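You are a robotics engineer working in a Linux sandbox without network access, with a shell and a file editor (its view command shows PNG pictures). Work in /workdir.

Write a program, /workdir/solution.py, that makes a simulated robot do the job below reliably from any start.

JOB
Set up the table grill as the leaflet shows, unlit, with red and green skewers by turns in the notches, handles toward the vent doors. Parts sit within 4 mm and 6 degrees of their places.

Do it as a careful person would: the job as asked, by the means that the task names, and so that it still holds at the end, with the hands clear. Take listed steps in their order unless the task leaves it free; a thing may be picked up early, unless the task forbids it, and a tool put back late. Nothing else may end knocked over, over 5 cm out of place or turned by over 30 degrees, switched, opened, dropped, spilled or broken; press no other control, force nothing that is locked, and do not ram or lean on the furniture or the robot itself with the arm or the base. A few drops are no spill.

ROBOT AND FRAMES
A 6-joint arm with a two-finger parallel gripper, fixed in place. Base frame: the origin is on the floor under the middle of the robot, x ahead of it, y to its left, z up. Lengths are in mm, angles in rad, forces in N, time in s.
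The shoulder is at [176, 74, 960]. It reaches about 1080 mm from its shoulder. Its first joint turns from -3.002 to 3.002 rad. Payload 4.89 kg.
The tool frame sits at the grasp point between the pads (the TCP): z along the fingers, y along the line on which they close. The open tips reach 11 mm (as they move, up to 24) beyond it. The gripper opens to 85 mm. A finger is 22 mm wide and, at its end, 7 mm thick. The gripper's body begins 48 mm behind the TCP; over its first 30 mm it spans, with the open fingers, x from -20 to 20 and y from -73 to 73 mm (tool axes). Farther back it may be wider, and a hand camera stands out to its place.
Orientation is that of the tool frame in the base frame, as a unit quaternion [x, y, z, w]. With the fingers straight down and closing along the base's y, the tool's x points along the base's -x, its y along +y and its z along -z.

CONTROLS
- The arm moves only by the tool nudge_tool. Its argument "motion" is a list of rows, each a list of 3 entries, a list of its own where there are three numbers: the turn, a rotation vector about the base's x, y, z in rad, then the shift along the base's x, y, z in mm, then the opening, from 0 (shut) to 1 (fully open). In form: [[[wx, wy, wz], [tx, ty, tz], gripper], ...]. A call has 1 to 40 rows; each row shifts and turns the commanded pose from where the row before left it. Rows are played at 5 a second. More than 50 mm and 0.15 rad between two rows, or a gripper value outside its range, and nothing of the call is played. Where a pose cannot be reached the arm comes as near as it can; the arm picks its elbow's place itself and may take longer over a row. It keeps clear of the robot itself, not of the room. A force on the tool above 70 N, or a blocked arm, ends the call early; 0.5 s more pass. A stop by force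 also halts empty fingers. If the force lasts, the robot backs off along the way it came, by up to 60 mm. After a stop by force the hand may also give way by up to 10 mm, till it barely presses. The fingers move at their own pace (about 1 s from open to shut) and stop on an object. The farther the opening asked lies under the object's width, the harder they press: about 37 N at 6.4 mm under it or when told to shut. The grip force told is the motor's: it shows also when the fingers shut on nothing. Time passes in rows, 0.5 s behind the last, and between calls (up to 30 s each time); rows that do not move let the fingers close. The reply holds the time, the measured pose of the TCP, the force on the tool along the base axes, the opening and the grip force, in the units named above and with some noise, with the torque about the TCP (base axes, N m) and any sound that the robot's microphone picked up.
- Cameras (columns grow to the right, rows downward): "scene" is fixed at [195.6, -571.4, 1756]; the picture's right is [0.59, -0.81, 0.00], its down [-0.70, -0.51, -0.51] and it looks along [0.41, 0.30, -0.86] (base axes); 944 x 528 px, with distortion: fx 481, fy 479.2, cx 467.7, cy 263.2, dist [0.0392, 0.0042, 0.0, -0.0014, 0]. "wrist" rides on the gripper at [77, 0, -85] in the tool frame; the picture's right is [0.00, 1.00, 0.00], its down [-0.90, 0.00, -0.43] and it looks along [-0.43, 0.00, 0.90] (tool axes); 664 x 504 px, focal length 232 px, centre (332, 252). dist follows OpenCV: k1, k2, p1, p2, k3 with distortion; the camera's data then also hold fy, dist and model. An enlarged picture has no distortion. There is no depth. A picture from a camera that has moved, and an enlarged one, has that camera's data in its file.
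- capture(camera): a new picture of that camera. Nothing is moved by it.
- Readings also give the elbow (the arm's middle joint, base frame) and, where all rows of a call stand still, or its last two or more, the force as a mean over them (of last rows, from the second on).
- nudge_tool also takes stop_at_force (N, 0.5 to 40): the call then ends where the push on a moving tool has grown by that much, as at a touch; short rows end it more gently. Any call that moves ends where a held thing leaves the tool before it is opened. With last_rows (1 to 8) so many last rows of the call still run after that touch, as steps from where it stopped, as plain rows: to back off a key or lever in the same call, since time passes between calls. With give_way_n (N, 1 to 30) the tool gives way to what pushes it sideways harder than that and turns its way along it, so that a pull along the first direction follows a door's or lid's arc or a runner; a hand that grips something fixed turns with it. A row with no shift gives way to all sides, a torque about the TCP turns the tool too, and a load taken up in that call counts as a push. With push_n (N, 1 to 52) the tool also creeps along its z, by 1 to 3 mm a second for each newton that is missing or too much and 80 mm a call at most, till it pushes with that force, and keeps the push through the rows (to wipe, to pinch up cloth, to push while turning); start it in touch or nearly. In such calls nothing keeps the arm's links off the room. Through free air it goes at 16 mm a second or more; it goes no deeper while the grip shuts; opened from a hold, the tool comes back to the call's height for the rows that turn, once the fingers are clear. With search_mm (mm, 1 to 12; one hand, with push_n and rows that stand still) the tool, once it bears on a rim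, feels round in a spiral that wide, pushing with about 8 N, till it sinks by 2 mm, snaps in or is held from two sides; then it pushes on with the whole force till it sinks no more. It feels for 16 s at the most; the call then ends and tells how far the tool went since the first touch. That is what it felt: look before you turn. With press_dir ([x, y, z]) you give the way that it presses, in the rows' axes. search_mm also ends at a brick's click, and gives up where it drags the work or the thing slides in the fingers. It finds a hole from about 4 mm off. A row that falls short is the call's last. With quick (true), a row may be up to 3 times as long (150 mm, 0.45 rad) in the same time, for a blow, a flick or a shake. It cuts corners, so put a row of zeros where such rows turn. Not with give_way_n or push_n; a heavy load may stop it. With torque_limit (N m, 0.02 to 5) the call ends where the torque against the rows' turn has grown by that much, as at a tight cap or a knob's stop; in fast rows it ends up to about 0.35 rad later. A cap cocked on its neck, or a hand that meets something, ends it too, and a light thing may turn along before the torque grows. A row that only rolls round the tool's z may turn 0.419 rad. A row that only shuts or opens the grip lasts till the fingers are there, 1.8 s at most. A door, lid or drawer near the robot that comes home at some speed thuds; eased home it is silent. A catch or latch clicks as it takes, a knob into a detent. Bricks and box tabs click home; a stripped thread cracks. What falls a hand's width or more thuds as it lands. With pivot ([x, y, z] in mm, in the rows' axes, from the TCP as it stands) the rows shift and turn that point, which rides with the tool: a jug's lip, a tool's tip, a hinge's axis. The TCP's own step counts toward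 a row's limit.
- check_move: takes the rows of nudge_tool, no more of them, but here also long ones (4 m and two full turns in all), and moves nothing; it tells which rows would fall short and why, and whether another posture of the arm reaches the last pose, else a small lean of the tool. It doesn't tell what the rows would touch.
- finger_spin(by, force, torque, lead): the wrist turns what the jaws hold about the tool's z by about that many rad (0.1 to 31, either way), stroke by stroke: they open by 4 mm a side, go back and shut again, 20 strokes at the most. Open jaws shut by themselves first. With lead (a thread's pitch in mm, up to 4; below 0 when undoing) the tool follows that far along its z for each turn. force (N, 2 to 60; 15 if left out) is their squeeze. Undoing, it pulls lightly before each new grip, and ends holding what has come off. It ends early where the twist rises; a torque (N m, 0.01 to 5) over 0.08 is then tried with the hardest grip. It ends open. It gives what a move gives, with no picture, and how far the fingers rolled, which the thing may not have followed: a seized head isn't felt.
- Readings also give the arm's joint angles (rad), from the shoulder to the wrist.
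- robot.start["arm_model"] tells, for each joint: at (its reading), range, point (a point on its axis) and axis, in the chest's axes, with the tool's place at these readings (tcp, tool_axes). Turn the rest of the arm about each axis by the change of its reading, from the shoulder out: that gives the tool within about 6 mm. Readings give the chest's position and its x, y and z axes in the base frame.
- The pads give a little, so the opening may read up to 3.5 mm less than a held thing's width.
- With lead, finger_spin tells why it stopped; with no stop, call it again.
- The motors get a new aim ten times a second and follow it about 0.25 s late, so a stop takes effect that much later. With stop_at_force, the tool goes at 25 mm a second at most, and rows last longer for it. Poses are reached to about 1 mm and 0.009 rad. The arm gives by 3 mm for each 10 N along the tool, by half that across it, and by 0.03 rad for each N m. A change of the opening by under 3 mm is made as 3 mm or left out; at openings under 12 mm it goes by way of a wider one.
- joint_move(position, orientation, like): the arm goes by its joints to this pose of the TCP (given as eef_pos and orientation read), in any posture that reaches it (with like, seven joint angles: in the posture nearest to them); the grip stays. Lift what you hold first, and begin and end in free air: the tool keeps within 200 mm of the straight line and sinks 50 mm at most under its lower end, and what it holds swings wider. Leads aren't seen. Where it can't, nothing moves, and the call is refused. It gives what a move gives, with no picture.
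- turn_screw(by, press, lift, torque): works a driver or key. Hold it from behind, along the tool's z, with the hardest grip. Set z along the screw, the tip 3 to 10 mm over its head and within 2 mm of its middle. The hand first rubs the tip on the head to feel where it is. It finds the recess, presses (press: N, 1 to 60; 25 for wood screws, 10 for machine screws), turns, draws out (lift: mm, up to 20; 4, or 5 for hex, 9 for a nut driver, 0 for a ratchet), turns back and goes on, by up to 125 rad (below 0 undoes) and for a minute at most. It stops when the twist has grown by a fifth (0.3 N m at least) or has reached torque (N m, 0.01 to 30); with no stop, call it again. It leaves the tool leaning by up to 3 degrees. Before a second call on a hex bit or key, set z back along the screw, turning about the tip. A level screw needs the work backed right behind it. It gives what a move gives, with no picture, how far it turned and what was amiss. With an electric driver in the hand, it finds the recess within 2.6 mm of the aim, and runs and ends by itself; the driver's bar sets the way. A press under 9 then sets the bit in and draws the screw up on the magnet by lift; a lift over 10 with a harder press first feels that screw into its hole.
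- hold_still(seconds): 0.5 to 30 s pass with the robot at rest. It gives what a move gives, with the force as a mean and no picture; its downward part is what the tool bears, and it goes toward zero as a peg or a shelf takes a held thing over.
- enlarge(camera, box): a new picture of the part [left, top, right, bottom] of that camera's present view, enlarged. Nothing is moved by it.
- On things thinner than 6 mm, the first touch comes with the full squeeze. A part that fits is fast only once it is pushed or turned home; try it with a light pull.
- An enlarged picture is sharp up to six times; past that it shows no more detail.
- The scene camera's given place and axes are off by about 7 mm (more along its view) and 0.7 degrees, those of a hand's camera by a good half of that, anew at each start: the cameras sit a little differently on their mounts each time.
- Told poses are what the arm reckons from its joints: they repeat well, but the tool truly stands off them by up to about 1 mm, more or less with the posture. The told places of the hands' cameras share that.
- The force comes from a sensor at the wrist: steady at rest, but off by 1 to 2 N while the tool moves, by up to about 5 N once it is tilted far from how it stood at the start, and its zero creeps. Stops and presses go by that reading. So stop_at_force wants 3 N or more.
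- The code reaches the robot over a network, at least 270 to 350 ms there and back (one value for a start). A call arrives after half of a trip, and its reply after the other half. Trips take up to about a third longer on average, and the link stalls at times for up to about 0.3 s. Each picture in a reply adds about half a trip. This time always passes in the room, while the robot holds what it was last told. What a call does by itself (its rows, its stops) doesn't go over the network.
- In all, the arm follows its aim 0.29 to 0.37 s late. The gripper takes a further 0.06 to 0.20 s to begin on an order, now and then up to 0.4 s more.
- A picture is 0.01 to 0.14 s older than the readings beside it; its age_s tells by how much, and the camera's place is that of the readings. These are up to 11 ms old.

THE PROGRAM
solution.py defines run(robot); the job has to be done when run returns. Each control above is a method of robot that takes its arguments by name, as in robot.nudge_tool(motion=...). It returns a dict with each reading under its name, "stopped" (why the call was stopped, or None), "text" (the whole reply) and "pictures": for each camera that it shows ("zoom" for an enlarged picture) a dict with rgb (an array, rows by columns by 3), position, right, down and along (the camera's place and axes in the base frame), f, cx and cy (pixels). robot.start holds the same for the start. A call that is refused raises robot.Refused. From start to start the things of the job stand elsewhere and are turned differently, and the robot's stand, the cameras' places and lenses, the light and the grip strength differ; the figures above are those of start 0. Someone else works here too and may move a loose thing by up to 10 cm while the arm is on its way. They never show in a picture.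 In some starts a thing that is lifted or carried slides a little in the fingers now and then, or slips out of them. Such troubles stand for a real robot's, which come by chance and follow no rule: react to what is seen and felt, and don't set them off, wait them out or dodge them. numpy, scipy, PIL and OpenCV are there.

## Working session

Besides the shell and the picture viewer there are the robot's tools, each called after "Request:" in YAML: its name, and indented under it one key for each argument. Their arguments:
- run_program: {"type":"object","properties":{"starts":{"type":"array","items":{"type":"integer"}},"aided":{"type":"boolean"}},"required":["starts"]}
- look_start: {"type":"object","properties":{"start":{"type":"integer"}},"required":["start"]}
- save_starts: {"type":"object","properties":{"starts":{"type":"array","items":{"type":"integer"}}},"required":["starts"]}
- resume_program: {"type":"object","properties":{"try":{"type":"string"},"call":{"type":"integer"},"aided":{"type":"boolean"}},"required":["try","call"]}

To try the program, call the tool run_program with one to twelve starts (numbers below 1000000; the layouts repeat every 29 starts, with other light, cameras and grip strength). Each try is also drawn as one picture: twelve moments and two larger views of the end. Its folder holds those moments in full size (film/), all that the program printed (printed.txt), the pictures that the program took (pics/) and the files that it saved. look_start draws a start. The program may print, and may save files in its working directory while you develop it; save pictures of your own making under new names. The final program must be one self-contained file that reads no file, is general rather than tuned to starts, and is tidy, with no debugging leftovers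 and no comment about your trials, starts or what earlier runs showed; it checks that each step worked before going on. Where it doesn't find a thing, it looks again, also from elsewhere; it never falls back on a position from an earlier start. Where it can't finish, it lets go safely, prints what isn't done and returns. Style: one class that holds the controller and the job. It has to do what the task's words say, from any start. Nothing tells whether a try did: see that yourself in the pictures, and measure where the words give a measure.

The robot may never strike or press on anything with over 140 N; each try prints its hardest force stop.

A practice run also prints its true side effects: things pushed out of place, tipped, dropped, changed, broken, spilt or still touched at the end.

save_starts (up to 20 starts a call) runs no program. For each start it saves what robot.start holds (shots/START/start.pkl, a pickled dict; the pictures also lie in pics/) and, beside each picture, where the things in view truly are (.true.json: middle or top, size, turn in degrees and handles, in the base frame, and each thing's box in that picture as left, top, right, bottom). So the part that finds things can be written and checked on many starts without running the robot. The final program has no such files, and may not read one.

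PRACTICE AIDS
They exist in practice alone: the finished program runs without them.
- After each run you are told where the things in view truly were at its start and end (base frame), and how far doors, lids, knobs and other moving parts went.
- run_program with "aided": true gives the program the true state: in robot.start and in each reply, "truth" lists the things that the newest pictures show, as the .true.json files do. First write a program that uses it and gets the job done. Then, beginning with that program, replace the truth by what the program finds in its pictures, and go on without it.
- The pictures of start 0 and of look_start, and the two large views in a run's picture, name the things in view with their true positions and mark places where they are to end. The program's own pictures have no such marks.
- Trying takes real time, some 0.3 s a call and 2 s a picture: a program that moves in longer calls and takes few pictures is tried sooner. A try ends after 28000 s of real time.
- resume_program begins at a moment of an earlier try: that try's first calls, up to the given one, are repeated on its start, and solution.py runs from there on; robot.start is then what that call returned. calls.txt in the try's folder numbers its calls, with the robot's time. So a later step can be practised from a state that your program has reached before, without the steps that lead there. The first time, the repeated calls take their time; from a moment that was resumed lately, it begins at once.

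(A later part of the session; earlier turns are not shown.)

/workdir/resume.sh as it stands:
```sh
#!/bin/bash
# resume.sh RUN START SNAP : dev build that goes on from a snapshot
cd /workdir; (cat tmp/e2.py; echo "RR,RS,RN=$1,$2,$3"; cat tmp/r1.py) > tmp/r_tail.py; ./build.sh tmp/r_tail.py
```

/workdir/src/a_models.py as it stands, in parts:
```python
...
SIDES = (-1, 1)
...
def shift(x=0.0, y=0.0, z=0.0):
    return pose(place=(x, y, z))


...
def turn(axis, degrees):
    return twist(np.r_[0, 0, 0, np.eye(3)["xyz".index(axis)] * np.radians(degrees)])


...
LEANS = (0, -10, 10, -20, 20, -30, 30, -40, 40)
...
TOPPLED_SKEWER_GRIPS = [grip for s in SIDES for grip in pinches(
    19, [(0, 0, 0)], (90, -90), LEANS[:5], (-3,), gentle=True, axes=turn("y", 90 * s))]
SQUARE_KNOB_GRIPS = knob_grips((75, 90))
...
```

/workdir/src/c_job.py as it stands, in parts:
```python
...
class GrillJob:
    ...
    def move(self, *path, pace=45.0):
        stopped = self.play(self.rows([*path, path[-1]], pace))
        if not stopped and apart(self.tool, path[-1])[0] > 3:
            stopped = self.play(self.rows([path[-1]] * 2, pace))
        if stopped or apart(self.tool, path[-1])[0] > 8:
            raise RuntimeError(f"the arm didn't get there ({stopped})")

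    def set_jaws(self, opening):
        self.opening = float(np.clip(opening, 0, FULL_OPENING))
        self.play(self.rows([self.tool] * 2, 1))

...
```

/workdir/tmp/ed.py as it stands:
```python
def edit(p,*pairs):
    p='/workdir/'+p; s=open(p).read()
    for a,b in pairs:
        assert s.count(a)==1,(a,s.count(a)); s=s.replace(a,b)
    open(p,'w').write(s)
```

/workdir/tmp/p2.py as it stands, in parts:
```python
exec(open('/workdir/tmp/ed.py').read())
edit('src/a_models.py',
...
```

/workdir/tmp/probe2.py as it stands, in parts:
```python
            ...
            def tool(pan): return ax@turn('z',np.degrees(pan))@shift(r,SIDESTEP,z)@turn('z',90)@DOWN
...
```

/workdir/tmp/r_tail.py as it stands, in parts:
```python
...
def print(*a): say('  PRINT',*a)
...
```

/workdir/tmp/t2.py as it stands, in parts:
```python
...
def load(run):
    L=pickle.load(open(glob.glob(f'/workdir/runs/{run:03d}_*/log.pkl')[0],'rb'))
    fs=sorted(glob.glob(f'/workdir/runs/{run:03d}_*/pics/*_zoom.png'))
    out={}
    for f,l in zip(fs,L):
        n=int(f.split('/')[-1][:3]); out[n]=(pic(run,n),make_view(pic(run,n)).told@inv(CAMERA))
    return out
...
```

```bash
cd /workdir; sed -n 420,809p src/c_job.py
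```

```text
                way.room = min(way.room, self.room(tool, grip.width, others) + 1,
                               *(1.6 * self.gap(hand, raised(tool, height), [thing]) for height in (0, 10, 20, 35)))
            return way

        options = []
        for index, grip in enumerate(grips):
            tool = thing.frame @ grip.taken
            price = grip.cost + self.strain(tool, 80)
            price += sum(2 / (1 + max(apart(tool, other)) / 10) for other in self.failed)
            if price < np.inf:
                options += [(price + goal.cost + self.strain(goal.frame @ grip.held, goal.rise), index, goal)
                            for goal in goals]
        best = Record(cost=1e9, squeeze=0.0, grip=None)
        for price, index, goal in sorted(options, key=lambda option: option[0]):
            if price + 0.6 + 0.8 * best.squeeze > best.cost:
                break
            grip, way_in = grips[index], entry(index)
            for lift in goal.lifts if way_in.room > 1.2 else ():
                if price + 5 / way_in.room + 0.8 * best.squeeze > best.cost:
                    break
                way_out = self.leeway(raised(goal.frame @ grip.held, lift), grip.width, others, goal.margins, (0, 12, 35))
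                squeeze = 5 / max(way_out.room, 1e-3) + 0.25 * lift
                cost = price + 5 / way_in.room + squeeze
                if way_out.room > 1.2 and cost < best.cost and goal.usable() and self.route(
                        thing.frame @ grip.taken, goal.frame @ grip.held, self.hold(thing, grip)):
                    best = Record(cost=cost, squeeze=squeeze, thing=thing, grip=grip, goal=goal, lift=lift,
                                  entry=way_in, exit=way_out)
        return best if best.grip else None

    def hold(self, thing, grip, opening=None):
        return Record(thing=thing, grip=grip, frame=inv(grip.held), origin=thing.frame, opening=opening)

    def seating(self, thing, step, others, grips=None):
        """A plan that takes a thing to a step's seat, or None. With grips of its own it stays on the ground."""
        goals = [Record(frame=self.grill @ step.seat @ twin, rise=step.mouth + 30, lifts=(0,) if grips else step.lifts,
                        margins=(3, 2) if grips else step.margins, cost=0.0, usable=lambda: True)
                 for twin in thing.shape.twins if twin[2, 2] > 0.99]
        if grips:
            return self.plan(thing, grips, [min(goals, key=lambda goal: apart(goal.frame, thing.frame)[1])], others)
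        others = [other for other in others if not (other.step and other.kind == step.kind == "log")]
        return self.plan(thing, GRIPS[thing.kind], goals, others)

    def staging(self, thing, step, others):
        """Plans that lay a thing on a free place from which it can be taken better. A door is turned on its back,
        a skewer flat. An upturned rail is turned on its side, and from there stood on the front wall, jutting out."""
        shape, grips, around = thing.shape, GRIPS[thing.kind], range(0, 360, 30)
        standing = [other for other in others if other.kind != "mat"]
        spots = [self.grill @ shift(x, y) for x in (-340, -240, 240, 340) for y in (-120, -25, 70)]
        spots = [spot for spot in spots if self.gap(MODELS["glaze pot"], spot, standing) > 14]

        def offer(spots, yaws, rest, releases, checked=True):
            """Goals for each place: releases are (pose at which it is let go, cost)."""
            goals = []
            for spot in (spot @ turn("z", yaw) for spot in spots for yaw in yaws):
                landed = self.record(thing.kind, spot @ rest)
                if self.gap(shape, raised(landed.frame, 12), others) > 10:
                    usable = functools.cache(functools.partial(self.seating, landed, step, others))
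                    goals += [Record(frame=spot @ release, landed=landed.frame, rise=60, lifts=(0,), margins=(5, 3, 2),
                                     cost=cost, usable=usable if checked else lambda: True) for release, cost in releases]
            return goals

        if thing.kind == "rail" and thing.frame[2, 2] < -0.7:
            goals = [goal for s in SIDES for goal in offer(
                spots, around, shape.rests[s], [(grounded(shape.bodies, turn("x", 138 * s)), 0)], checked=False)]
            return [self.plan(thing, UPTURNED_RAIL_GRIPS, goals, others)]
        if thing.kind == "rail" and thing.frame[2, 2] < 0.7:
            ledges = [self.grill @ shift(112 * s, -65.5, RIM) for s in SIDES]
            releases = [(shift(y=6 * s) @ turn("x", -19 * s) @ shift(y=-6 * s), 0) for s in SIDES]
            return [self.plan(thing, TOPPLED_RAIL_GRIPS, offer(ledges, (0, 180), np.eye(4), releases), others)]
        if "skewer" in thing.kind and abs(thing.frame[2, 0]) > 0.7:
            goals = offer(spots, around, shape.rests[0], [(shift(z=17) @ turn("y", 33 * s), 0) for s in SIDES])
            return [self.plan(thing, TOPPLED_SKEWER_GRIPS, goals, others)]
        if thing.kind != "vent door":
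            goals = offer(spots, around, shape.rests[0], [(shape.rests[0], 0.5)])
            if thing.kind in ("ash pan", "fire grate"):
                goals += offer([raised(self.grill, RIM)], (90, -90), np.eye(4), [(np.eye(4), 0)])
            return [self.plan(thing, grips, goals, others)]
        plans = []
        leaning = [(shift(0, -27, 0.8) @ turn("x", -lean), (50 - lean) / 15) for lean in (50, 40, 32, 25)]
        for axes, across in zip(QUARTERS, EDGE_GRIPS):
            level, _, rising = (thing.frame @ axes)[2, :3]
            if abs(level) < 0.62 and rising > -0.4:
                releases = [(release @ inv(axes), cost) for release, cost in [*leaning, (ON_BACK, 2)]]
                goals = offer(spots, around, ON_BACK @ inv(axes), releases)
                goals += offer(spots, (-30, 0, 30), ON_KNOB, [(ON_KNOB, 12)], checked=False)
                plans.append(self.plan(thing, across, goals, others))
        goals = offer(spots, around, ON_BACK, [*leaning, (ON_BACK, 0)])
        return [*plans, self.plan(thing, grips + SQUARE_KNOB_GRIPS, goals, others)]

    def shoving(self, thing, step, others):
        """A stroke of the fingers that moves a thing, on or toward the board, to where it can be taken; or None."""
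        def outside(frame):
            mat = next(other for other in others if other.kind == "mat")
            return (np.abs(carry(inv(mat.frame) @ frame, thing.shape.middle)) - mat.shape.half)[:2].max()

        strokes = []
        for stroke in sweeps(thing) if "skewer" in thing.kind else pushes(thing, self.grill[2, 3]):
            room = min(self.room(raised(tool, height), PUSHER, others)
                       for tool in stroke.path[::5] for height in ASCENT)
            space = self.gap(thing.shape, raised(stroke.landed, 5), others)
            if room > 1.5 and space > 2 and outside(stroke.landed) < max(12, outside(thing.frame)):
                stroke.cost += self.strain(stroke.path[0], 80) + self.strain(stroke.path[-1], 80) + 5 / room + 2 / space
                strokes += [stroke] if stroke.cost < np.inf else []
        for stroke in sorted(strokes, key=lambda stroke: stroke.cost)[:30]:
            landed = self.record(thing.kind, stroke.landed)
            plans = [self.seating(landed, step, others)]
            if thing.kind == "vent door":
                plans += self.staging(landed, step, others)
            if any(plan and plan.entry.room > 3 for plan in plans):
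                return stroke
        return None

    # ------------------------------------------------------------ handling

    def confirm(self, thing):
        """Checks from where the hand is that a thing still lies as it did."""
        if self.opening < FULL_OPENING:
            self.set_jaws(FULL_OPENING)
        view = self.photo(carry(thing.frame, thing.shape.corners))
        fit = self.fits(thing, [view], [thing.frame], (2.5, 2.5, 0.5, 0.5, 0.5, 2.5))[0]
        if fit.score < 0.3 or offset(thing.shape, fit.frame, thing.frame)[0] > 5:
            raise RuntimeError(f"the {thing.kind} has moved")
        if thing.kind != "vent door":
            thing.frame = fit.frame

    def descend(self, goal, opening, feel=0.0):
        """Brings the empty fingers straight down to a pose, by touch."""
        self.set_jaws(opening)
        self.settle(raised(goal, 42), 1.0)
        self.lower((self.tool[2, 3] - goal[2, 3], 5), (feel, 1))
        if self.tool[2, 3] > goal[2, 3] + 2.5 or self.squeeze > 1.2 + feel:
            raise RuntimeError("the fingers touched something on their way down")

    def pick(self, thing, plan):
        """Takes a thing and lifts it a little. Food is held just firmly enough."""
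        grip = plan.grip
        self.failed.append(thing.frame @ grip.taken)
        self.hover(thing.frame @ grip.taken)
        thing.sure = False
        self.confirm(thing)
        self.descend(thing.frame @ grip.taken, plan.entry.opening, grip.feel)
        self.set_jaws(grip.width - (0.8 if grip.gentle else 4))
        while grip.gentle and self.squeeze < 3.2 and self.opening > grip.width - 3:
            self.set_jaws(self.opening - 0.3)
        if not grip.gentle and self.squeeze > 3:
            self.set_jaws(0)
        if not -5 < self.width - grip.width < 2.5 or self.squeeze < 2:
            self.set_jaws(plan.entry.opening)
            raise RuntimeError(f"the fingers didn't get the {thing.kind}")
        self.failed.pop()
        self.things, self.held = self.others(thing), self.hold(thing, grip, plan.entry.opening)
        self.move(raised(self.tool, 25), pace=9)

    def regard(self, *also):
        """Sees how the thing sits in the fingers, unless they hide it, in a picture that also shows these points."""
        held = self.held
        view = self.photo(np.vstack([carry(self.tool @ held.frame, held.thing.shape.corners), *also]))
        if not held.grip.gentle:
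            pads = view.tool @ shift(z=tip_reach(held.grip.width) - 6)
            pads = pads @ turn("y", np.degrees(np.arctan2(-pads[2, 0], -pads[2, 2])))
            spread = (0.6 if held.thing.kind == "log" else 2, 0.3, 2, 0.5, 3, 0.5)
            for swings, least in (((0, -3, 3, -9, 9, -16, 16), 0.45), ((0, -9, 9, -23, 23, -30, 30, -37, 37), 0.25)):
                starts = [pads @ shift(*slide) @ turn("y", degrees) @ inv(pads) @ view.tool @ held.frame
                          for slide in ((0, 0, 0), (0, 0, 5), (-5, 0, 0), (5, 0, 0)) for degrees in swings]
                fit = self.fits(held.thing, [view], starts, spread, pads)[0]
                if fit.score > least:
                    held.frame = inv(view.tool) @ fit.frame
                    break
        return view

    def aim(self, seat):
        """Where the grill stands as seen from over a seat, with a thing in the hand."""
        views = [self.regard(carry(seat, block(-70, 70, -40, 40, 0, 30)))]
        if views[0].f > 1.2 * self.lens.f:
            views.append(self.photo(carry(self.grill, MODELS["grill"].corners)))
        covers = [(self.held.thing.shape.solid, views[0].tool @ self.held.frame, -1.0), *self.covers()]
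        grill = self.sight_grill(views, covers)
        self.grill_moved = agreement(MODELS["grill"], grill, views, covers) < 0.3
        if self.grill_moved:
            raise RuntimeError("the grill isn't where it was")
        return grill

    def insert(self, step, plan):
        """Brings the held thing over its seat, aims by sight and lowers it by touch."""
        local = inv(self.grill) @ plan.goal.frame
        aside = pose(place=self.grill[:3, 1] * step.standoff)
        self.travel(aside @ plan.goal.frame @ inv(self.held.frame), step.mouth + 14)
        for dx, dy in NUDGES:
            for _ in range(3):
                seat = self.aim(plan.goal.frame) @ shift(dx, dy) @ local
                goal = seat @ inv(self.held.frame)
                above = raised(aside @ goal, step.mouth + 6)
                mm, degrees = apart(self.tool, above)
                self.move(above, pace=20)
                if mm < 3 and degrees < 1 or not step.tight:
                    break
            self.settle(raised(goal, step.mouth + 3), 0.35 if step.tight else 0.6, self.held.frame[:3, 3])
            lowest = (seat @ plan.grip.held)[2, 3] + plan.lift if plan.lift else -np.inf
            end, home = max(goal[2, 3] - 2, lowest), max(goal[2, 3], lowest) + 2.5
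            depth = self.tool[2, 3] - end
            first = min(depth, 7) if step.tight else 0
            last = min(depth - first, 5)
            self.lower((first, 1.5), (depth - first - last, 5), (last, 1.5), force=5)
            if step.tight and home <= self.tool[2, 3] < goal[2, 3] + step.mouth - 3:
                self.lower((self.tool[2, 3] - end, 1.5), force=13)
            if self.tool[2, 3] < home:
                return
            self.move(raised(goal, step.mouth + 6), pace=10)
        raise RuntimeError(f"the {step.kind} doesn't go in")

    def set_down(self, frame):
        """Lays the held thing down by touch. A rail must bear on its edge before it is let go."""
        self.travel(frame @ inv(self.held.frame), 30)
        self.regard()
        self.settle(raised(frame @ inv(self.held.frame), 25), 0.8)
        self.lower((19, 4), (11 if self.held.thing.kind == "rail" else 6, 1.5), force=4)

    def release(self, opening, square=False):
        """Opens the fingers, squares up the thing with a second pinch if asked, and takes them up and away."""
        thing, width = self.held.thing, self.held.grip.width
        thing.frame, thing.sure, self.held = self.tool @ self.held.frame, False, None
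        self.things.append(thing)
        self.set_jaws(opening)
        if square:
            self.set_jaws(width - 8)
            self.set_jaws(opening)
        self.retreat()

    def retreat(self):
        """Takes the opened fingers up and away; one that lies under the thing is first drawn out."""
        if self.squeeze > 0.6:
            self.set_jaws(self.opening + 3)
        if abs(self.tool[2, 1]) > 0.55:
            self.move(self.tool @ shift(z=-28), pace=5)
        self.lower((-18, 5))
        self.move(raised(self.tool, max(45, self.grill[2, 3] + RIM + 30 - self.tool[2, 3])), pace=20)
        self.set_jaws(FULL_OPENING)

    # ------------------------------------------------------------ the steps

    def place(self, thing, step, plan):
        self.pick(thing, plan)
        self.insert(step, plan)
        self.release(plan.exit.opening, square=step.kind == "log")
        self.seated(thing, step, [self.photo(carry(thing.frame, 1.5 * thing.shape.corners))])

    def lay_ready(self, thing, plan):
        self.pick(thing, plan)
        self.set_down(plan.goal.frame)
        self.release(plan.exit.opening)
        thing.frame = plan.goal.landed

    def slide(self, thing, plan):
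        """Nips a thing that lies near its seat and slides it there."""
        thing.sure = False
        self.hover(thing.frame @ plan.grip.taken)
        self.descend(thing.frame @ plan.grip.taken, plan.entry.opening)
        self.set_jaws(plan.grip.width - 5)
        for _ in range(3):
            if not self.play(self.rows([plan.goal.frame @ plan.grip.held] * 2, 1.5), stop_at_force=15):
                break
        self.set_jaws(plan.exit.opening)
        self.retreat()
        thing.frame = plan.goal.frame

    def shove(self, thing, stroke):
        thing.sure = False
        self.hover(stroke.path[0])
        self.descend(stroke.path[0], PUSHER)
        self.play(self.rows(stroke.path[1:], 5), stop_at_force=6)
        back = min(stroke.path[:-1], key=lambda tool: abs(apart(tool, self.tool)[0] - 10))
        self.move(raised(back, 1), raised(back, 60), pace=20)
        thing.frame = stroke.landed

    def candidates(self, step, within=np.inf):
        """The loose parts for a step that are so near to its seat, the nearest first."""
        def away(thing):
            return norm(carry(thing.frame, thing.shape.middle) - carry(self.grill @ step.seat, thing.shape.middle))
        return sorted((thing for thing in self.things
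                       if thing.kind == step.kind and not thing.step and away(thing) < within), key=away)

    def install(self, step):
        """One go at a step: its part ends in the seat, or ready for the next go."""
        self.recover()
        if self.missing()[step.kind]:
            self.survey()
        for hideout in HIDEOUTS:
            if self.missing()[step.kind]:
                self.search(step.kind, hideout)
        astray = self.candidates(step, 18)
        loose = astray[:1] or self.candidates(step)
        if not loose:
            raise RuntimeError(f"found no {step.kind}")
        if astray and self.seated(loose[0], step, self.locate(loose[0]), 3.0):
            return
        for thing in loose:
            if not thing.sure:
                self.locate(thing)
            plan = self.seating(thing, step, self.others(thing))
            if plan:
                return self.place(thing, step, plan)
            if step.kind == "log" and abs(thing.frame[2, 3] - (self.grill @ step.seat)[2, 3]) < 4:
                plan = self.seating(thing, step, self.others(thing), LOG_NIPS)
                if plan:
                    return self.slide(thing, plan)
        plans = [plan for thing in loose for plan in self.staging(thing, step, self.others(thing)) if plan]
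        if plans:
            plan = min(plans, key=lambda plan: plan.cost)
            return self.lay_ready(plan.thing, plan)
        for thing in loose:
            thing.sure = False
            if carry(inv(self.grill) @ thing.frame, thing.shape.corners)[:, 2].min() < 10:
                self.locate(thing)
                stroke = self.shoving(thing, step, self.others(thing))
                thing.sure = False
                if stroke:
                    return self.shove(thing, stroke)
        raise RuntimeError(f"found no way to take the {step.kind}")

    def recover(self):
        """Lays a held thing back where it was taken, and measures the grill anew if it has moved."""
        if self.held:
            opening = self.held.opening
            self.set_down(self.held.origin)
            self.release(opening)
        if self.grill_moved:
            if not self.measure_grill(carry(self.grill, (0, 0, RIM))):
                raise RuntimeError("didn't find the grill again")
            self.grill_moved = False

    def done(self, step):
        return any(thing.step is step for thing in self.things)

    def complete(self, steps):
        """Does the steps in their order; tells whether all are done. Every fourth go seeks its part afresh.
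        A part that stays a little off is noted."""
        for step in steps:
            self.barred = []
            for go in range(GOES):
                self.side = (0, 0, -30, 30)[go % 4]
                if not self.done(step):
                    if go and not go % 4 and not self.candidates(step, 18):
                        self.things = self.others(*self.candidates(step))
                    self.attempt(self.install, step)
            if not self.done(step):
                if self.held or not self.candidates(step, 6):
                    return False
                self.candidates(step)[0].step = step
                self.doubts.append(step)
        return True

    def review(self, steps, outlooks):
        """Looks again at the parts of these steps; those that have left their seats count as loose."""
        views = self.look_round(self.grill, outlooks)
        for thing in self.parts():
            if any(thing.step is step for step in steps):
                self.seated(thing, thing.step, views, 3.3)

    def withdraw(self):
        """Lets go of a held thing where it finds a hold, and takes the hand up and clear."""
        if self.held:
            opening = self.held.opening
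            self.lower((self.tool[2, 3] - self.grill[2, 3], 5))
            self.release(opening)
        self.move(raised(self.tool, max(0.0, self.headroom(carry(self.tool, hand_model(85).corners)))))

    def attempt(self, action, *arguments):
        """Runs an action and reports a setback."""
        try:
            action(*arguments)
        except (RuntimeError, self.robot.Refused) as setback:
            print(f"Setback: {setback}")

    def build(self):
        self.find_grill()
        if self.complete(BASE + FUEL):
            self.attempt(self.review, FUEL, ((-70, 14, 230), (70, 14, 230)))
            if self.complete(FUEL + TRIM):
                self.attempt(self.review, TRIM, ((70, 25, 270), (0, 50, 250), (-70, 25, 270)))
                self.complete(TRIM)

    def work(self):
        for action in (self.build, self.recover, self.withdraw):
            self.attempt(action)
        left = [step.kind for step in STEPS if not self.done(step) or any(step is doubt for doubt in self.doubts)]
        print("Not in place: " + ", ".join(left) if left else "The grill is set up.")


def run(robot):
    GrillJob(robot).work()
```

```bash
cd /workdir; cat tmp/e2.py; cat src/dev_base.py; cat tmp/r1.py; cat tmp/chk.py; cat tmp/endv.py
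```

```text
SKEW={}
class Dev(GrillJob):
    def G(s,T): return six(inv(s.grill)@T)
    def tag(s): return f"[{s.robot.n} t{s.robot.last.get('clock',0):.0f}]"
    def find_grill(s):
        super().find_grill(); pickle.dump((s.grill,s.mount),open('cal.pkl','wb'))
    def way_to(s,goal,height=0):
        n=len(s.robot.log); r=super().way_to(goal,height)
        for l in s.robot.log[n:]:
            if l[2].get('would fall short'): say(s.tag(),' VET',bool(r),len(l[1]['motion']),round(getattr(posture(goal,s.shoulder),'pan',9),2),l[2]['would fall short'][:130])
        if r is None and n==len(s.robot.log): say(s.tag(),' NOROUTE')
        return r
    def snap(s):
        pickle.dump(dict(n=s.robot.n,grill=s.grill,mount=s.mount,biases=s.biases,opening=s.opening,things=[(t.kind,t.frame,next((i for i,q in enumerate(STEPS) if q is t.step),None),t.sure) for t in s.things]),open(f'snap{s.robot.n:04d}.pkl','wb'))
    def install(s,step):
        s.snap(); say(s.tag(),'INSTALL',step.kind,six(step.seat)[:2])
        try: return super().install(step)
        except RuntimeError as e: say(s.tag(),'   SETBACK',e); raise
    def take_stock(s,views):
        super().take_stock(views); say(s.tag(),' stock',' '.join(f"{t.kind[:5]}:{t.score:.2f}" for t in s.parts() if not t.step))
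    def search(s,kind,h):
        n=len(s.things); super().search(kind,h); say(s.tag(),' search_grill',[(s.G(t.frame),round(t.score,2)) for t in s.things[n:]])
    def locate(s,thing):
        try: return super().locate(thing)
        finally: say(s.tag(),' locate',s.G(thing.frame),round(thing.score,2))
    def shove(s,thing,stroke):
        say(s.tag(),' SHOVE',thing.kind,round(stroke.cost,1),s.G(thing.frame),s.G(stroke.landed),'lean',round(slant(-stroke.path[0][:3,2]))); super().shove(thing,stroke)
    def slide(s,thing,p):
        say(s.tag(),f" slide c{p.cost:.1f} in {p.entry.room:.1f}@{p.entry.opening:.0f} out {p.exit.room:.1f}@{p.exit.opening:.0f}",s.G(thing.frame)); super().slide(thing,p)
    def insert(s,step,p):
        k=next(i for i,q in enumerate(STEPS) if q is step)
        if k in SKEW: p.goal.frame=s.grill@shift(*SKEW.pop(k))@inv(s.grill)@p.goal.frame; say('   SKEWED',k)
        super().insert(step,p)
    def confirm(s,thing):
        f=thing.frame
        try: super().confirm(thing)
        finally: say(s.tag(),' approach',round(s.lastscore,2),six(inv(f)@thing.frame))
    def pick(s,thing,p):
        a=thing.frame@p.grip.taken; b=p.goal.frame@p.grip.held; f=thing.frame
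        say(s.tag(),f" plan c{p.cost:.1f} w{p.grip.width} lean {slant(-a[:3,2]):.0f}/{slant(-b[:3,2]):.0f} roll {posture(a,s.shoulder).roll:.1f}/{posture(b,s.shoulder).roll:.1f} in {p.entry.room:.1f} out {p.exit.room:.1f}@{p.exit.opening:.0f} lift {p.lift} at",s.G(f)[:3])
        super().pick(thing,p); say(s.tag(),' picked width',s.width,'cmd',round(s.opening,1),'N',s.squeeze)
    lastscore=0
    def fits(s,thing,views,starts,spread,axes=None):
        r=super().fits(thing,views,starts,spread,axes); s.lastscore=r[0].score; return r
    def sight_grill(s,views,covers):
        r=super().sight_grill(views,covers); s.gscore=agreement(MODELS['grill'],r,views,covers); return r
    def regard(s,*a):
        h=s.held.frame; r=super().regard(*a); pads=shift(z=tip_reach(s.held.grip.width)-6)
        if not s.held.grip.gentle: say(s.tag(),' regard',round(s.lastscore,2),'slide',six(inv(pads)@s.held.frame@inv(h)@pads))
        return r
    def aim(s,seat):
        r=super().aim(seat); say(s.tag(),' grill',round(s.gscore,2),s.G(r)[[0,1,2,5]]); return r
    def lower(s,*legs,**k):
        a=s.tool; r=super().lower(*legs,**k)
        if r or s.held: say(s.tag(),' lower',r,round(sum(l[0] for l in legs),1),'went',(s.grill[:3,:3].T@(s.tool[:3,3]-a[:3,3])).round(1),'F',s.robot.last['contact_force'],*(['thing',s.G(s.tool@s.held.frame)] if s.held else []))
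        return r
    def seated(s,thing,step,views,*a):
        r=super().seated(thing,step,views,*a); seat=s.grill@step.seat
        say(s.tag(),' seated',thing.kind,len(views),r,round(thing.score,2),six(inv(seat)@nearest_twin(thing.shape,thing.frame,seat))); return r
    def release(s,o,**k):
        super().release(o,**k); s.released=len(s.robot.log)
    def review(s,*a):
        s.snap(); return super().review(*a)
NAMES={'charcoal log':'log','notched rail':'rail','tuna skewer':'red skewer','leek skewer':'green skewer'}
def verdict(spy,j):
    if not spy.truth: return
    n0=getattr(j,'released',0); spy.capture(camera='scene'); T=[]
    for name,kw,r in spy.log[n0:][::-1]:
        for t in r.get('truth') or []:
            if not any(t['name']==u['name'] and norm(np.array(t['centre'])-u['centre'])<8 for u in T): T.append(t)
    g=[t for t in T if t['name']=='table grill'][0]; out=[]
    d=np.array(g['centre'])-carry(j.grill,(0,25,55)); say('grill error',-d.round(1))
    G=shift(*(d-np.clip(d,-.3,.3)*(1,1,0)))@j.grill; R=[]
    for st in STEPS:
        want=carry(st.seat,MODELS[st.kind].middle)*1
        if st.kind=='log': want[1]=np.sign(want[1])*20
        ts=[(carry(inv(G),t['centre'])-want,t) for t in T if NAMES.get(t['name'],t['name'])==st.kind]
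        ts=[p for p in ts if norm(p[0])<18]
        if not ts: out.append(st.kind[:3]+' ?'); continue
        d,t=min(ts,key=lambda p:norm(p[0])); yaw=(t['yaw']-g['yaw']+90)%180-90
        R.append((st.kind,want,d,yaw,t['tilt'])); pickle.dump(R,open('verdict.pkl','wb'))
        out.append(f"{st.kind[:3]} {norm(d):.1f}"+(f"{d.round(1).tolist()}" if norm(d)>2.2 else '')+(f" y{yaw:.0f}" if abs(yaw)>1.5 and st.kind not in('log','glaze pot') else '')+(f" t{t['tilt']}" if t['tilt']%90>3 else ''))
    say('VERDICT',' | '.join(out))
def print(*a): say('  PRINT',*a)
def run(robot):
    robot=Spy(robot); j=Dev(robot)
    try: j.work()
    except Exception: traceback.print_exc()
    try: verdict(robot,j)
    except Exception: say(traceback.format_exc())
    robot.save()


# ======== DEV
import pickle, time, json, traceback
np.set_printoptions(suppress=True,precision=2,linewidth=200)
def six(T): return np.r_[T[:3,3],np.degrees(spin(np.eye(4),T))].round(2)
class Spy:
    def __init__(s,robot):
        s.robot=robot; s.start=robot.start; s.Refused=robot.Refused; s.n=0; s.truth=robot.start.get('truth'); s.last=robot.start; s.log=[]
    def __getattr__(s,name):
        f=getattr(s.robot,name)
        def call(**kw):
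            r=f(**kw); s.n+=1
            if r.get('truth'): s.truth=r['truth']
            if 'eef_pos' in r: s.last=r
            s.log.append((name,kw,{k:v for k,v in r.items() if k!='pictures'}))
            if r.get("stopped") and "as was asked" not in r["stopped"]: say('    [%d] stopped:'%s.n,r['stopped'][:110],r.get('contact_force'),r.get('ft_torque'))
            for l in r['text'].split('\n'):
                if 'sound' in l.lower() or 'heard' in l.lower(): say('    [%d]'%s.n,l)
            return r
        return call
    def save(s): pickle.dump(s.log,open('log.pkl','wb'))
LOG=open('dev.txt','w')
def say(*a): LOG.write(' '.join(map(str,a))+chr(10)); LOG.flush()
def run(robot):
    robot=Spy(robot); now=robot.start
    robot.start=pickle.load(open(f'/workdir/shots/{RS%29}/start.pkl','rb')); j=Dev(robot); robot.start=now; robot.n=RN
    d=pickle.load(open(f'/workdir/runs/{RR:03d}_start{RS}/snap{RN:04d}.pkl','rb')); j.grill,j.mount,j.biases,j.opening=d['grill'],d['mount'],d['biases'],d['opening']
    for k,f,st,u in d['things']:
        t=j.record(k,f); t.step=None if st is None else STEPS[st]; t.sure=u; j.things.append(t)
    j.note(robot.hold_still(seconds=0.5)); j.find_grill=lambda: None; rev=j.review
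    j.review=lambda steps,o: steps is FUEL and any(j.done(s) for s in TRIM) or rev(steps,o)
    try: j.work()
    except Exception: traceback.print_exc()
    try: verdict(robot,j)
    except Exception: say(traceback.format_exc())
    robot.save()
"""chk.py: reads lines 'start | gx gy yaw | kind x y z yaw ; ...' and prints the errors against the seats"""
import sys,numpy as np
exec(open('/workdir/src/a_models.py').read())
K={'pan':'ash pan','grate':'fire grate','pot':'glaze pot','log':'log','door':'vent door','rail':'rail','red':'red skewer','green':'green skewer'}
for l in sys.stdin:
    if not l.strip(): continue
    s,g,ps=l.split('|'); gx,gy,yaw=map(float,g.split()); P=[]
    for p in ps.split(';'):
        w=p.split(); k=K[w[0]]; n=4 if w[0] not in('log','pot') else 3; v=list(map(float,w[1:]))
        P+=[(k,np.array(v[i:i+3]),v[i+3] if n==4 else yaw) for i in range(0,len(v),n)]
    G=shift(gx,gy,748)@turn('z',yaw)@shift(0,-25,0); out=[]; used=set()
    for k,c,y in P:
        best=None
        for i,st in enumerate(STEPS):
            if st.kind!=k: continue
            want=carry(st.seat,MODELS[k].middle)
            if k=='log': want[1]=np.sign(want[1])*20
            d=norm(carry(inv(G),c)-want)
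            if best is None or d<best[0]: best=(d,i)
        per=180 if k in('ash pan','fire grate','rail') else 360
        a=(y-yaw+per/2)%per-per/2; used.add(best[1]); out.append((k[:4],round(best[0],1),round(a)))
    print(s,'n',len(used),'max mm',max(o[1] for o in out),'max deg',max(abs(o[2]) for o in out),[o for o in out if o[1]>2.4 or abs(o[2])>2])
import sys,glob,cv2,numpy as np
rows=[]
for d in sys.argv[1:]:
    fs=sorted(glob.glob(f'/workdir/runs/{d}/pics/*.png'),key=lambda f:int(f.split('/')[-1].split('_')[0]))
    im=cv2.imread(fs[-2]); im=cv2.resize(im,(498,378),interpolation=cv2.INTER_AREA); cv2.putText(im,d[4:],(5,20),0,.7,(0,255,255),2); rows.append(im)
while len(rows)%3: rows.append(rows[0]*0)
cv2.imwrite('/workdir/tmp/m.png',np.vstack([np.hstack(rows[i:i+3]) for i in range(0,len(rows),3)]))
```

```bash
cd /workdir; cat > tmp/edit_a.py <<'EOF'
exec(open('tmp/ed.py').read())
edit('src/a_models.py',("19, [(0, 0, 0)], (90, -90), LEANS[:5], (-3,), gentle=True","19, [(0, 0, 0)], (90, -90), LEANS[:5], (-4,), gentle=True"))
edit('src/c_job.py',
("[(shift(z=17) @ turn(\"y\", 33 * s), 0) for s in SIDES]","[(shift(z=14) @ turn(\"y\", 37 * s), 0) for s in SIDES]"),
("while grip.gentle and self.squeeze < 3.2 and","while grip.gentle and self.squeeze < 4.2 and"),
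("""        self.retreat()

    def retreat(self):
        \"\"\"Takes the opened fingers up and away; one that lies under the thing is first drawn out.\"\"\"
        if self.squeeze > 0.6:
            self.set_jaws(self.opening + 3)
        if abs(self.tool[2, 1]) > 0.55:
            self.move(self.tool @ shift(z=-28), pace=5)
""","""        self.retreat(level="skewer" in thing.kind)

    def retreat(self, level=False):
        \"\"\"Takes the opened fingers up and away; one that lies under the thing is first drawn out.\"\"\"
        if self.squeeze > 0.6:
            self.set_jaws(self.opening + 3)
        if abs(self.tool[2, 1]) > 0.55:
            self.move(shift(*-28 * self.tool[:3, 2] * (1, 1, 0 if level else 1)) @ self.tool, pace=5)
"""))
EOF
python3 tmp/edit_a.py; ./resume.sh 33 54 568; cat tmp/t48.py
```

```text
1797 solution.py
import pickle,glob,numpy as np
rows=[]
for f in sorted(glob.glob('/workdir/runs/0[23]*/log.pkl')):
    L=pickle.load(open(f,'rb')); cur=None
    for i,(a,kw,r) in enumerate(L):
        if a!='nudge_tool': continue
        held=7<r['gripper_width']<9.6 and r['gripper_force']>1.2
        mv=sum(np.linalg.norm(m[1]) for m in kw['motion'])
        if held and mv>10:
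            if cur is None: cur=dict(f=f[14:-8],i=i+1,N=[],tilt=[],slip=False); rows.append(cur)
            cur['N'].append(r['gripper_force'])
            ts=[t for t in r.get('truth') or [] if 'skewer' in t['name'] and t['centre'][2]>764 and np.linalg.norm(np.array(t['centre'])-r['eef_pos'])<90]
            if ts and len(cur['N'])<=2: cur['tilt'].append(min(ts,key=lambda t:abs(t['centre'][2]-r['eef_pos'][2]))['tilt'])
        elif cur is not None and not held:
            cur['slip']=mv>5; cur=None
for lo,hi in ((0,2.5),(2.5,3.2),(3.2,4),(4,7),(7,16),(16,40)):
    R=[r for r in rows if lo<=r['N'][0]<hi]; T=[max(r['tilt']) for r in R if r['tilt']]
    print(lo,hi,len(R),'slips',[(r['f'],r['N'],r['tilt']) for r in R if r['slip']],'tilts',sorted(T)[::-1][:12])
```

Request:
resume_program:
  try: "033_start54"
  call: 568
  aided: true

```text
start 54: the program ran to its end; ended at 1659 s after 270 calls; force stops 0; side effects: none; picture: runs/035_start54/film.png
truly, at the start (base frame, mm): table grill middle [713.0, -146.0, 803.0], turned -136.0 degrees; ash pan middle [998.0, 123.0, 759.0], turned -46.0 degrees; fire grate middle [885.0, 21.0, 759.0], turned -46.0 degrees; glaze pot middle [710.0, 100.0, 774.0], turned -67.0 degrees; charcoal log middle [458.0, -170.0, 761.0], turned -167.0 degrees; charcoal log middle [412.0, -215.0, 761.0], turned -167.0 degrees; charcoal log middle [366.0, -260.0, 761.0], turned -167.0 degrees; charcoal log middle [320.0, -304.0, 761.0], turned -167.0 degrees; vent door middle [828.0, 268.0, 747.0], turned -177.0 degrees; vent door middle [799.0, 189.0, 775.0], turned -136.0 degrees; notched rail middle [579.0, -8.0, 759.0], turned -136.0 degrees; notched rail middle [593.0, -37.0, 759.0], turned 47.0 degrees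; tuna skewer middle [596.0, -276.0, 758.0], turned -136.0 degrees; leek skewer middle [492.0, -377.0, 758.0], turned -136.0 degrees; tuna skewer middle [561.0, -310.0, 758.0], turned -136.0 degrees; leek skewer middle [476.0, -437.0, 758.0], turned -141.0 degrees
truly, at the end (base frame, mm): table grill middle [713.0, -146.0, 803.0], turned -136.0 degrees; ash pan middle [697.0, -129.0, 787.0], turned -136.0 degrees; fire grate middle [696.0, -128.0, 809.0], turned -136.0 degrees; glaze pot middle [772.0, -205.0, 840.0], turned -95.0 degrees; charcoal log middle [753.0, -101.0, 816.0], turned 153.0 degrees; charcoal log middle [668.0, -183.0, 816.0], turned 153.0 degrees; charcoal log middle [724.0, -73.0, 816.0], turned 153.0 degrees; charcoal log middle [640.0, -154.0, 816.0], turned 153.0 degrees; vent door middle [590.0, -105.0, 801.0], turned -136.0 degrees; vent door middle [676.0, -21.0, 800.0], turned -136.0 degrees; notched rail middle [664.0, -95.0, 859.0], turned -136.0 degrees; notched rail middle [728.0, -161.0, 859.0], turned 44.0 degrees; tuna skewer middle [694.0, -99.0, 864.0], turned -136.0 degrees; leek skewer middle [721.0, -73.0, 864.0], turned -136.0 degrees; tuna skewer middle [639.0, -152.0, 864.0], turned -136.0 degrees; leek skewer middle [667.0, -126.0, 864.0], turned -136.0 degrees
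```

```bash
cd /workdir; cut -c1-220 runs/035_start54/dev.txt | grep -v "regard\| grill 0" | head -120; cat runs/035_start54/printed.txt | tail
```

```text
[569 t1125] INSTALL red skewer [-19.   0.]
[576 t1136]  locate [224.68 -14.76   8.29 -36.4  -82.1  -37.52] 0.6
[588 t1168]  locate [169.94  76.35   9.83   1.95  -6.85  84.04] 0.64
[588 t1168]  plan c2.1 w9 lean 7/0 roll -1.5/0.5 in 7.8 out 5.0@19 lift 0 at [169.94  76.35   9.83]
[591 t1176]  approach 0.77 [-0.3  -1.36  0.29  0.68  0.44  0.5 ]
[604 t1196]    SETBACK the fingers didn't get the red skewer
  PRINT Setback: the fingers didn't get the red skewer
[604 t1196] INSTALL red skewer [-19.   0.]
[611 t1210]  locate [170.63  78.33  10.     0.    -0.    80.93] 0.62
[611 t1210]  plan c3.2 w9 lean 0/0 roll 1.7/-2.6 in 6.1 out 5.0@19 lift 0 at [170.63  78.33  10.  ]
[614 t1222]  approach 0.79 [ 0.55  0.27 -0.16 -0.4   0.12 -0.43]
[621 t1235]  picked width 8.5 cmd 7.6 N 16.3
[629 t1252]  lower False 19.3 went [  0.5   0.1 -17.6] F [-2.2, 0.3, 3.8] thing [-19.13   0.21 115.43   0.47   0.07   0.22]
[634 t1259]  seated red skewer 1 True 0.76 [ 0.79 -0.24 -0.01  0.01  0.    0.22]
[634 t1259] INSTALL green skewer [19.  0.]
[634 t1259]  plan c2.1 w9 lean 0/0 roll -0.2/0.4 in 6.1 out 5.0@19 lift 0 at [374.25  90.59  10.  ]
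[637 t1267]  approach 0.71 [-0.13  0.23 -0.35 -0.56  0.1   0.12]
[644 t1279]  picked width 8.8 cmd 7.6 N 17.4
[651 t1290]  lower False 19.1 went [  1.    0.  -17.2] F [-1.5, 0.2, 3.5] thing [ 19.51   0.31 114.87   0.09  -0.21  -0.25]
[656 t1297]  seated green skewer 1 True 0.67 [-0.12  0.99  0.02 -0.01  0.01  0.17]
[656 t1297] INSTALL red skewer [57.  0.]
[656 t1297]  plan c3.4 w19 lean 2/53 roll 0.8/0.2 in 10.0 out 2.0@23 lift 0 at [224.68 -14.76   8.29]
[659 t1302]  approach 0.7 [ 0.1   0.48 -0.7  -0.45 -0.35  0.15]
[666 t1315]  picked width 19.3 cmd 17.6 N 6.6
[671 t1324]  lower False 25 went [ -0.1  -0.1 -24.6] F [-2.0, -1.7, -1.5] thing [240.15  70.16  14.46  -9.84 -36.4  -28.78]
[676 t1334] INSTALL red skewer [57.  0.]
[682 t1343]  locate [231.94  73.79  10.7  -24.15 -85.35 -22.88] 0.64
[682 t1343]  plan c3.3 w19 lean 3/53 roll 0.5/0.2 in 10.0 out 2.0@23 lift 0 at [231.94  73.79  10.7 ]
[685 t1353]  approach 0.65 [-0.09  0.55 -0.08 -0.11 -0.5   0.24]
[692 t1366]  picked width 19.3 cmd 17.6 N 6.7
[697 t1375]  lower False 25 went [  0.9  -0.6 -24.8] F [-0.8, -1.2, -0.5] thing [240.33  69.98  14.39  -9.54 -35.81 -28.9 ]
[702 t1384] INSTALL red skewer [57.  0.]
[714 t1409]  locate [ 246.16   65.19    9.89 -108.54   30.76  111.26] 0.47
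[714 t1409]  plan c3.3 w19 lean 1/53 roll 0.5/0.2 in 10.0 out 2.0@23 lift 0 at [246.16  65.19   9.89]
[717 t1418]  approach 0.47 [-0.22  0.49  0.34 -0.36 -0.03  0.48]
[722 t1428]  picked width 20.0 cmd 18.2 N 4.3
[727 t1437]  lower False 25 went [  0.4  -0.2 -24.8] F [-1.4, -1.7, -1.3] thing [240.05  70.29  14.59 -48.08  12.55 143.29]
[732 t1446] INSTALL red skewer [57.  0.]
[744 t1471]  locate [245.33  68.23   7.99 -22.34 -81.46 -23.83] 0.56
[744 t1471]  plan c3.3 w19 lean 6/53 roll 0.5/0.2 in 10.0 out 2.0@23 lift 0 at [245.33  68.23   7.99]
[747 t1482]  approach 0.46 [ 0.48 -0.47 -0.22  1.   -0.01 -0.07]
[754 t1495]  picked width 19.6 cmd 17.6 N 6.6
[759 t1504]  lower False 25 went [  0.8  -0.5 -25.1] F [-1.3, -1.5, -1.5] thing [240.18  69.86  13.77  -9.77 -36.37 -29.08]
[764 t1514] INSTALL red skewer [57.  0.]
[779 t1533]  stock green:0.76 red s:0.69
[779 t1533]  plan c2.5 w9 lean 0/0 roll 0.6/0.4 in 4.6 out 5.0@19 lift 0 at [250.64  64.26  10.  ]
[782 t1566]  approach 0.78 [-0.29  0.8  -0.59 -0.42 -0.43  0.22]
[791 t1581]  picked width 7.9 cmd 7.0 N 17.1
[798 t1591]  lower False 19.5 went [  0.6   0.  -17.9] F [-1.5, -0.7, 3.7] thing [ 57.33   0.8  115.08   0.36   0.03   0.01]
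[803 t1598]  seated red skewer 1 True 0.69 [ 0.21  0.47  0.02 -0.01  0.    0.22]
[803 t1598] INSTALL green skewer [95.  0.]
[803 t1598]  plan c2.1 w9 lean 0/0 roll -0.4/0.3 in 6.1 out 5.0@19 lift 0 at [415.    58.53  10.  ]
[806 t1603]  approach 0.72 [ 0.18  0.16 -0.23 -0.49  0.    0.2 ]
[814 t1617]  picked width 8.8 cmd 7.6 N 4.0
[822 t1628]  lower False 18.8 went [ -0.    0.  -18.3] F [-1.0, -1.4, 1.3] thing [ 95.44   0.24 113.18  -0.13   0.32  -0.15]
[827 t1635]  seated green skewer 1 True 0.68 [ 0.03  0.48  0.02 -0.02  0.01 -0.14]
[836 t1651]  seated vent door 3 True 0.59 [-0.   -0.42 -0.13  0.25 -0.32  0.37]
[836 t1651]  seated vent door 3 True 0.63 [-0.26  0.64  0.16  1.28  0.58  0.29]
[836 t1651]  seated rail 3 True 0.79 [ 0.27 -0.21 -0.24  1.13  0.07  0.04]
[836 t1651]  seated rail 3 True 0.82 [ 0.06  0.64  0.09 -0.07  0.24 -0.01]
[836 t1651]  seated glaze pot 3 True 0.66 [-0.25  0.11  1.15  0.61 -0.34  0.27]
[836 t1651]  seated red skewer 3 True 0.63 [-0.11 -1.64  1.14 -1.1   1.66  0.15]
[836 t1651]  seated green skewer 3 True 0.73 [ 0.18 -2.16  2.13 -0.11  0.95 -0.06]
[836 t1651]  seated red skewer 3 True 0.69 [ 0.37 -1.75  2.11 -0.24  0.77 -0.18]
[836 t1651]  seated green skewer 3 True 0.7 [ 0.14 -1.23  1.86 -0.16 -0.71  0.  ]
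[836 t1651]  seated red skewer 3 True 0.63 [ 0.21 -2.23  1.43 -0.28  1.96  0.37]
[836 t1651]  seated green skewer 3 True 0.67 [ 0.47 -1.81  1.38 -0.38  0.48 -0.11]
  PRINT The grill is set up.
grill error [0.  0.9 1.7]
VERDICT ash 1.9 | fir 0.7 | log 2.0 | log 0.7 | log 0.8 | log 0.6 | ven 0.5 | ven 1.1 | rai 0.1 | rai 1.0 | gla 1.7 | red ? | gre 1.3 | red 1.1 | gre 1.1 | red 1.3 | gre ?
```

```bash
cd /workdir; cat > tmp/t49.py <<'EOF'
import pickle,sys,numpy as np
L=pickle.load(open(sys.argv[1],'rb')); off=int(sys.argv[2])
for a,b in zip(sys.argv[3::2],sys.argv[4::2]):
  for i in range(int(a),int(b)):
    n,kw,r=L[i-off-1]
    if n=='check_move': continue
    ts=[(t['name'][:4],t['centre'],t['yaw'],t['tilt']) for t in r.get('truth') or [] if 'skewer' in t['name'] and 'eef_pos' in r and np.linalg.norm(np.array(t['centre'])-r['eef_pos'])<110]
    print(i,n[:5],len(kw.get('motion',[])),round(kw['motion'][-1][2]*85,1) if 'motion' in kw else '',r.get('eef_pos'),r.get('gripper_width'),r.get('gripper_force'),r.get('contact_force'),ts)
  print()
EOF
python3 tmp/t49.py runs/035_start54/log.pkl 568 592 606 668 678 694 704 724 734 756 766
```

```text
592 nudge 2 29.0 [552.0, -357.8, 847.9] 29.2 0.0 [-1.4, -0.8, 0.5] []
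593 nudge 3 29.0 [551.0, -358.8, 824.4] 29.2 0.1 [-2.0, -1.0, 0.3] [('tuna', [610.0, -315.0, 758.0], -51.0, 0)]
594 nudge 9 29.0 [551.7, -359.0, 782.2] 29.2 0.1 [-0.9, -0.5, 0.6] [('tuna', [610.0, -315.0, 758.0], -51.0, 0)]
595 nudge 2 8.2 [551.5, -359.0, 782.4] 8.5 0.2 [-1.6, -0.9, 0.6] [('tuna', [610.0, -315.0, 758.0], -51.0, 0)]
596 nudge 2 7.9 [551.5, -359.0, 782.3] 8.5 0.0 [-1.7, -0.8, 0.7] [('tuna', [610.0, -315.0, 758.0], -51.0, 0)]
597 nudge 2 7.6 [551.5, -359.0, 782.4] 7.2 0.1 [-1.8, -1.0, 0.4] [('tuna', [610.0, -315.0, 758.0], -53.0, 2)]
598 nudge 2 7.3 [551.5, -359.0, 782.4] 7.2 0.1 [-1.9, -1.2, 0.6] [('tuna', [610.0, -315.0, 758.0], -53.0, 3)]
599 nudge 2 7.0 [551.5, -359.0, 782.4] 7.2 0.1 [-1.7, -0.8, 0.6] [('tuna', [610.0, -315.0, 758.0], -53.0, 3)]
600 nudge 2 6.7 [551.5, -359.0, 782.4] 7.2 0.0 [-1.8, -0.8, 0.7] [('tuna', [610.0, -315.0, 758.0], -53.0, 3)]
601 nudge 2 6.4 [551.5, -359.0, 782.4] 7.2 0.0 [-1.6, -1.1, 0.6] [('tuna', [610.0, -315.0, 758.0], -53.0, 3)]
602 nudge 2 6.1 [551.5, -359.0, 782.4] 7.2 0.1 [-1.9, -0.9, 0.6] [('tuna', [610.0, -315.0, 758.0], -53.0, 3)]
603 nudge 2 5.8 [551.5, -359.0, 782.4] 7.2 0.2 [-1.3, -0.9, 0.6] [('tuna', [610.0, -315.0, 758.0], -53.0, 3)]
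604 nudge 2 29.0 [551.5, -359.0, 782.4] 29.2 0.0 [-1.7, -0.6, 0.7] [('tuna', [610.0, -316.0, 758.0], -55.0, 0)]

668 nudge 19 17.6 [550.4, -350.3, 809.6] 19.3 6.9 [-1.2, -2.3, -1.7] [('tuna', [566.0, -323.0, 793.0], 14.0, 140)]
669 enlar 0  None None None None []
670 nudge 2 17.6 [550.8, -351.0, 805.2] 19.3 6.4 [-0.9, -2.0, -1.7] [('tuna', [566.0, -324.0, 788.0], 14.0, 140)]
671 nudge 10 17.6 [550.8, -350.9, 780.6] 19.3 6.6 [-2.0, -1.7, -1.5] [('tuna', [566.0, -324.0, 763.0], 14.0, 140)]
672 nudge 2 23.0 [550.8, -350.9, 780.5] 23.2 0.0 [-1.9, -1.7, -1.6] [('tuna', [575.0, -322.0, 758.0], 104.0, 90)]
673 nudge 6 23.0 [528.9, -356.6, 780.3] 23.2 0.1 [-0.9, -1.3, -1.9] [('tuna', [575.0, -322.0, 758.0], 104.0, 90)]
674 nudge 4 23.0 [528.8, -356.3, 797.7] 23.2 0.0 [-0.9, -1.8, -2.1] [('tuna', [575.0, -322.0, 758.0], 104.0, 90)]
675 nudge 6 23.0 [528.8, -356.4, 889.5] 23.2 0.1 [-1.6, -2.3, -1.9] []
676 nudge 2 85.0 [528.8, -356.4, 889.3] 85.1 0.0 [-1.7, -2.2, -1.8] []

694 nudge 16 17.6 [550.3, -351.4, 809.9] 19.3 6.8 [-0.8, -1.7, -1.5] [('tuna', [568.0, -324.0, 791.0], 12.0, 141)]
695 enlar 0  None None None None []
696 nudge 2 17.6 [551.4, -350.6, 804.9] 19.3 6.6 [-1.6, -2.2, -1.3] [('tuna', [569.0, -324.0, 786.0], 12.0, 142)]
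697 nudge 10 17.6 [550.3, -350.8, 780.1] 19.3 6.7 [-0.8, -1.2, -0.5] [('tuna', [568.0, -324.0, 762.0], 12.0, 142)]
698 nudge 2 23.0 [550.3, -350.7, 780.0] 22.9 0.1 [-0.8, -1.2, -1.0] [('tuna', [567.0, -324.0, 762.0], 13.0, 146)]
699 nudge 6 23.0 [528.4, -355.7, 779.6] 22.9 0.1 [-1.4, -1.3, -1.7] [('tuna', [560.0, -326.0, 758.0], 13.0, 180)]
700 nudge 4 23.0 [528.6, -355.5, 797.5] 22.9 0.1 [-1.7, -1.7, -2.0] [('tuna', [560.0, -326.0, 758.0], 13.0, 180)]
701 nudge 6 23.0 [528.4, -355.5, 889.1] 22.9 0.0 [-1.1, -1.9, -2.2] []
702 nudge 2 85.0 [528.4, -355.5, 889.0] 85.1 0.2 [-0.9, -2.1, -2.0] []

724 nudge 15 18.2 [549.9, -350.3, 809.8] 20.0 4.5 [-0.7, -1.6, -2.1] [('tuna', [568.0, -325.0, 791.0], 15.0, 130)]
725 enlar 0  None None None None []
726 nudge 2 18.2 [551.3, -350.7, 805.3] 20.0 4.5 [-0.8, -1.3, -1.4] [('tuna', [569.0, -325.0, 787.0], 15.0, 130)]
727 nudge 10 18.2 [550.9, -350.8, 780.5] 20.0 3.8 [-1.4, -1.7, -1.3] [('tuna', [569.0, -325.0, 762.0], 15.0, 129)]
728 nudge 2 23.0 [550.9, -350.7, 780.4] 22.9 0.0 [-1.1, -1.1, -1.6] [('tuna', [568.0, -326.0, 762.0], 14.0, 126)]
729 nudge 6 23.0 [530.0, -356.2, 780.5] 22.9 0.0 [-0.4, -2.0, -2.2] [('tuna', [560.0, -327.0, 759.0], 105.0, 90)]
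730 nudge 4 23.0 [529.9, -356.2, 797.7] 22.9 0.0 [-1.6, -2.1, -2.2] [('tuna', [560.0, -327.0, 759.0], 105.0, 90)]
731 nudge 6 23.0 [529.5, -356.2, 889.7] 22.9 0.0 [-0.9, -1.5, -1.6] []
732 nudge 2 85.0 [529.5, -356.2, 889.5] 85.1 0.1 [-1.0, -1.4, -1.7] []

756 nudge 16 17.6 [550.3, -351.0, 810.1] 19.6 6.7 [-1.0, -1.3, -2.0] [('tuna', [565.0, -326.0, 793.0], -166.0, 43)]
757 enlar 0  None None None None []
758 nudge 2 17.6 [551.3, -350.3, 804.9] 19.6 5.8 [-1.3, -1.6, -1.8] [('tuna', [566.0, -325.0, 788.0], -167.0, 44)]
759 nudge 10 17.6 [550.4, -350.5, 779.8] 19.6 6.4 [-1.3, -1.5, -1.5] [('tuna', [566.0, -325.0, 763.0], -167.0, 44)]
760 nudge 2 23.0 [550.3, -350.5, 779.8] 23.2 0.1 [-1.2, -1.5, -1.5] [('tuna', [564.0, -326.0, 762.0], -167.0, 40)]
761 nudge 6 23.0 [529.3, -356.3, 780.0] 23.2 0.0 [-1.5, -1.4, -1.8] [('tuna', [555.0, -328.0, 758.0], -166.0, 0)]
762 nudge 4 23.0 [529.3, -356.0, 797.4] 23.2 0.1 [-1.7, -2.0, -1.8] [('tuna', [555.0, -328.0, 758.0], -166.0, 0)]
763 nudge 6 23.0 [529.3, -355.9, 889.7] 23.2 0.1 [-1.5, -2.0, -2.2] []
764 nudge 2 85.0 [529.3, -355.9, 889.6] 84.8 0.0 [-1.7, -2.3, -2.1] []
```

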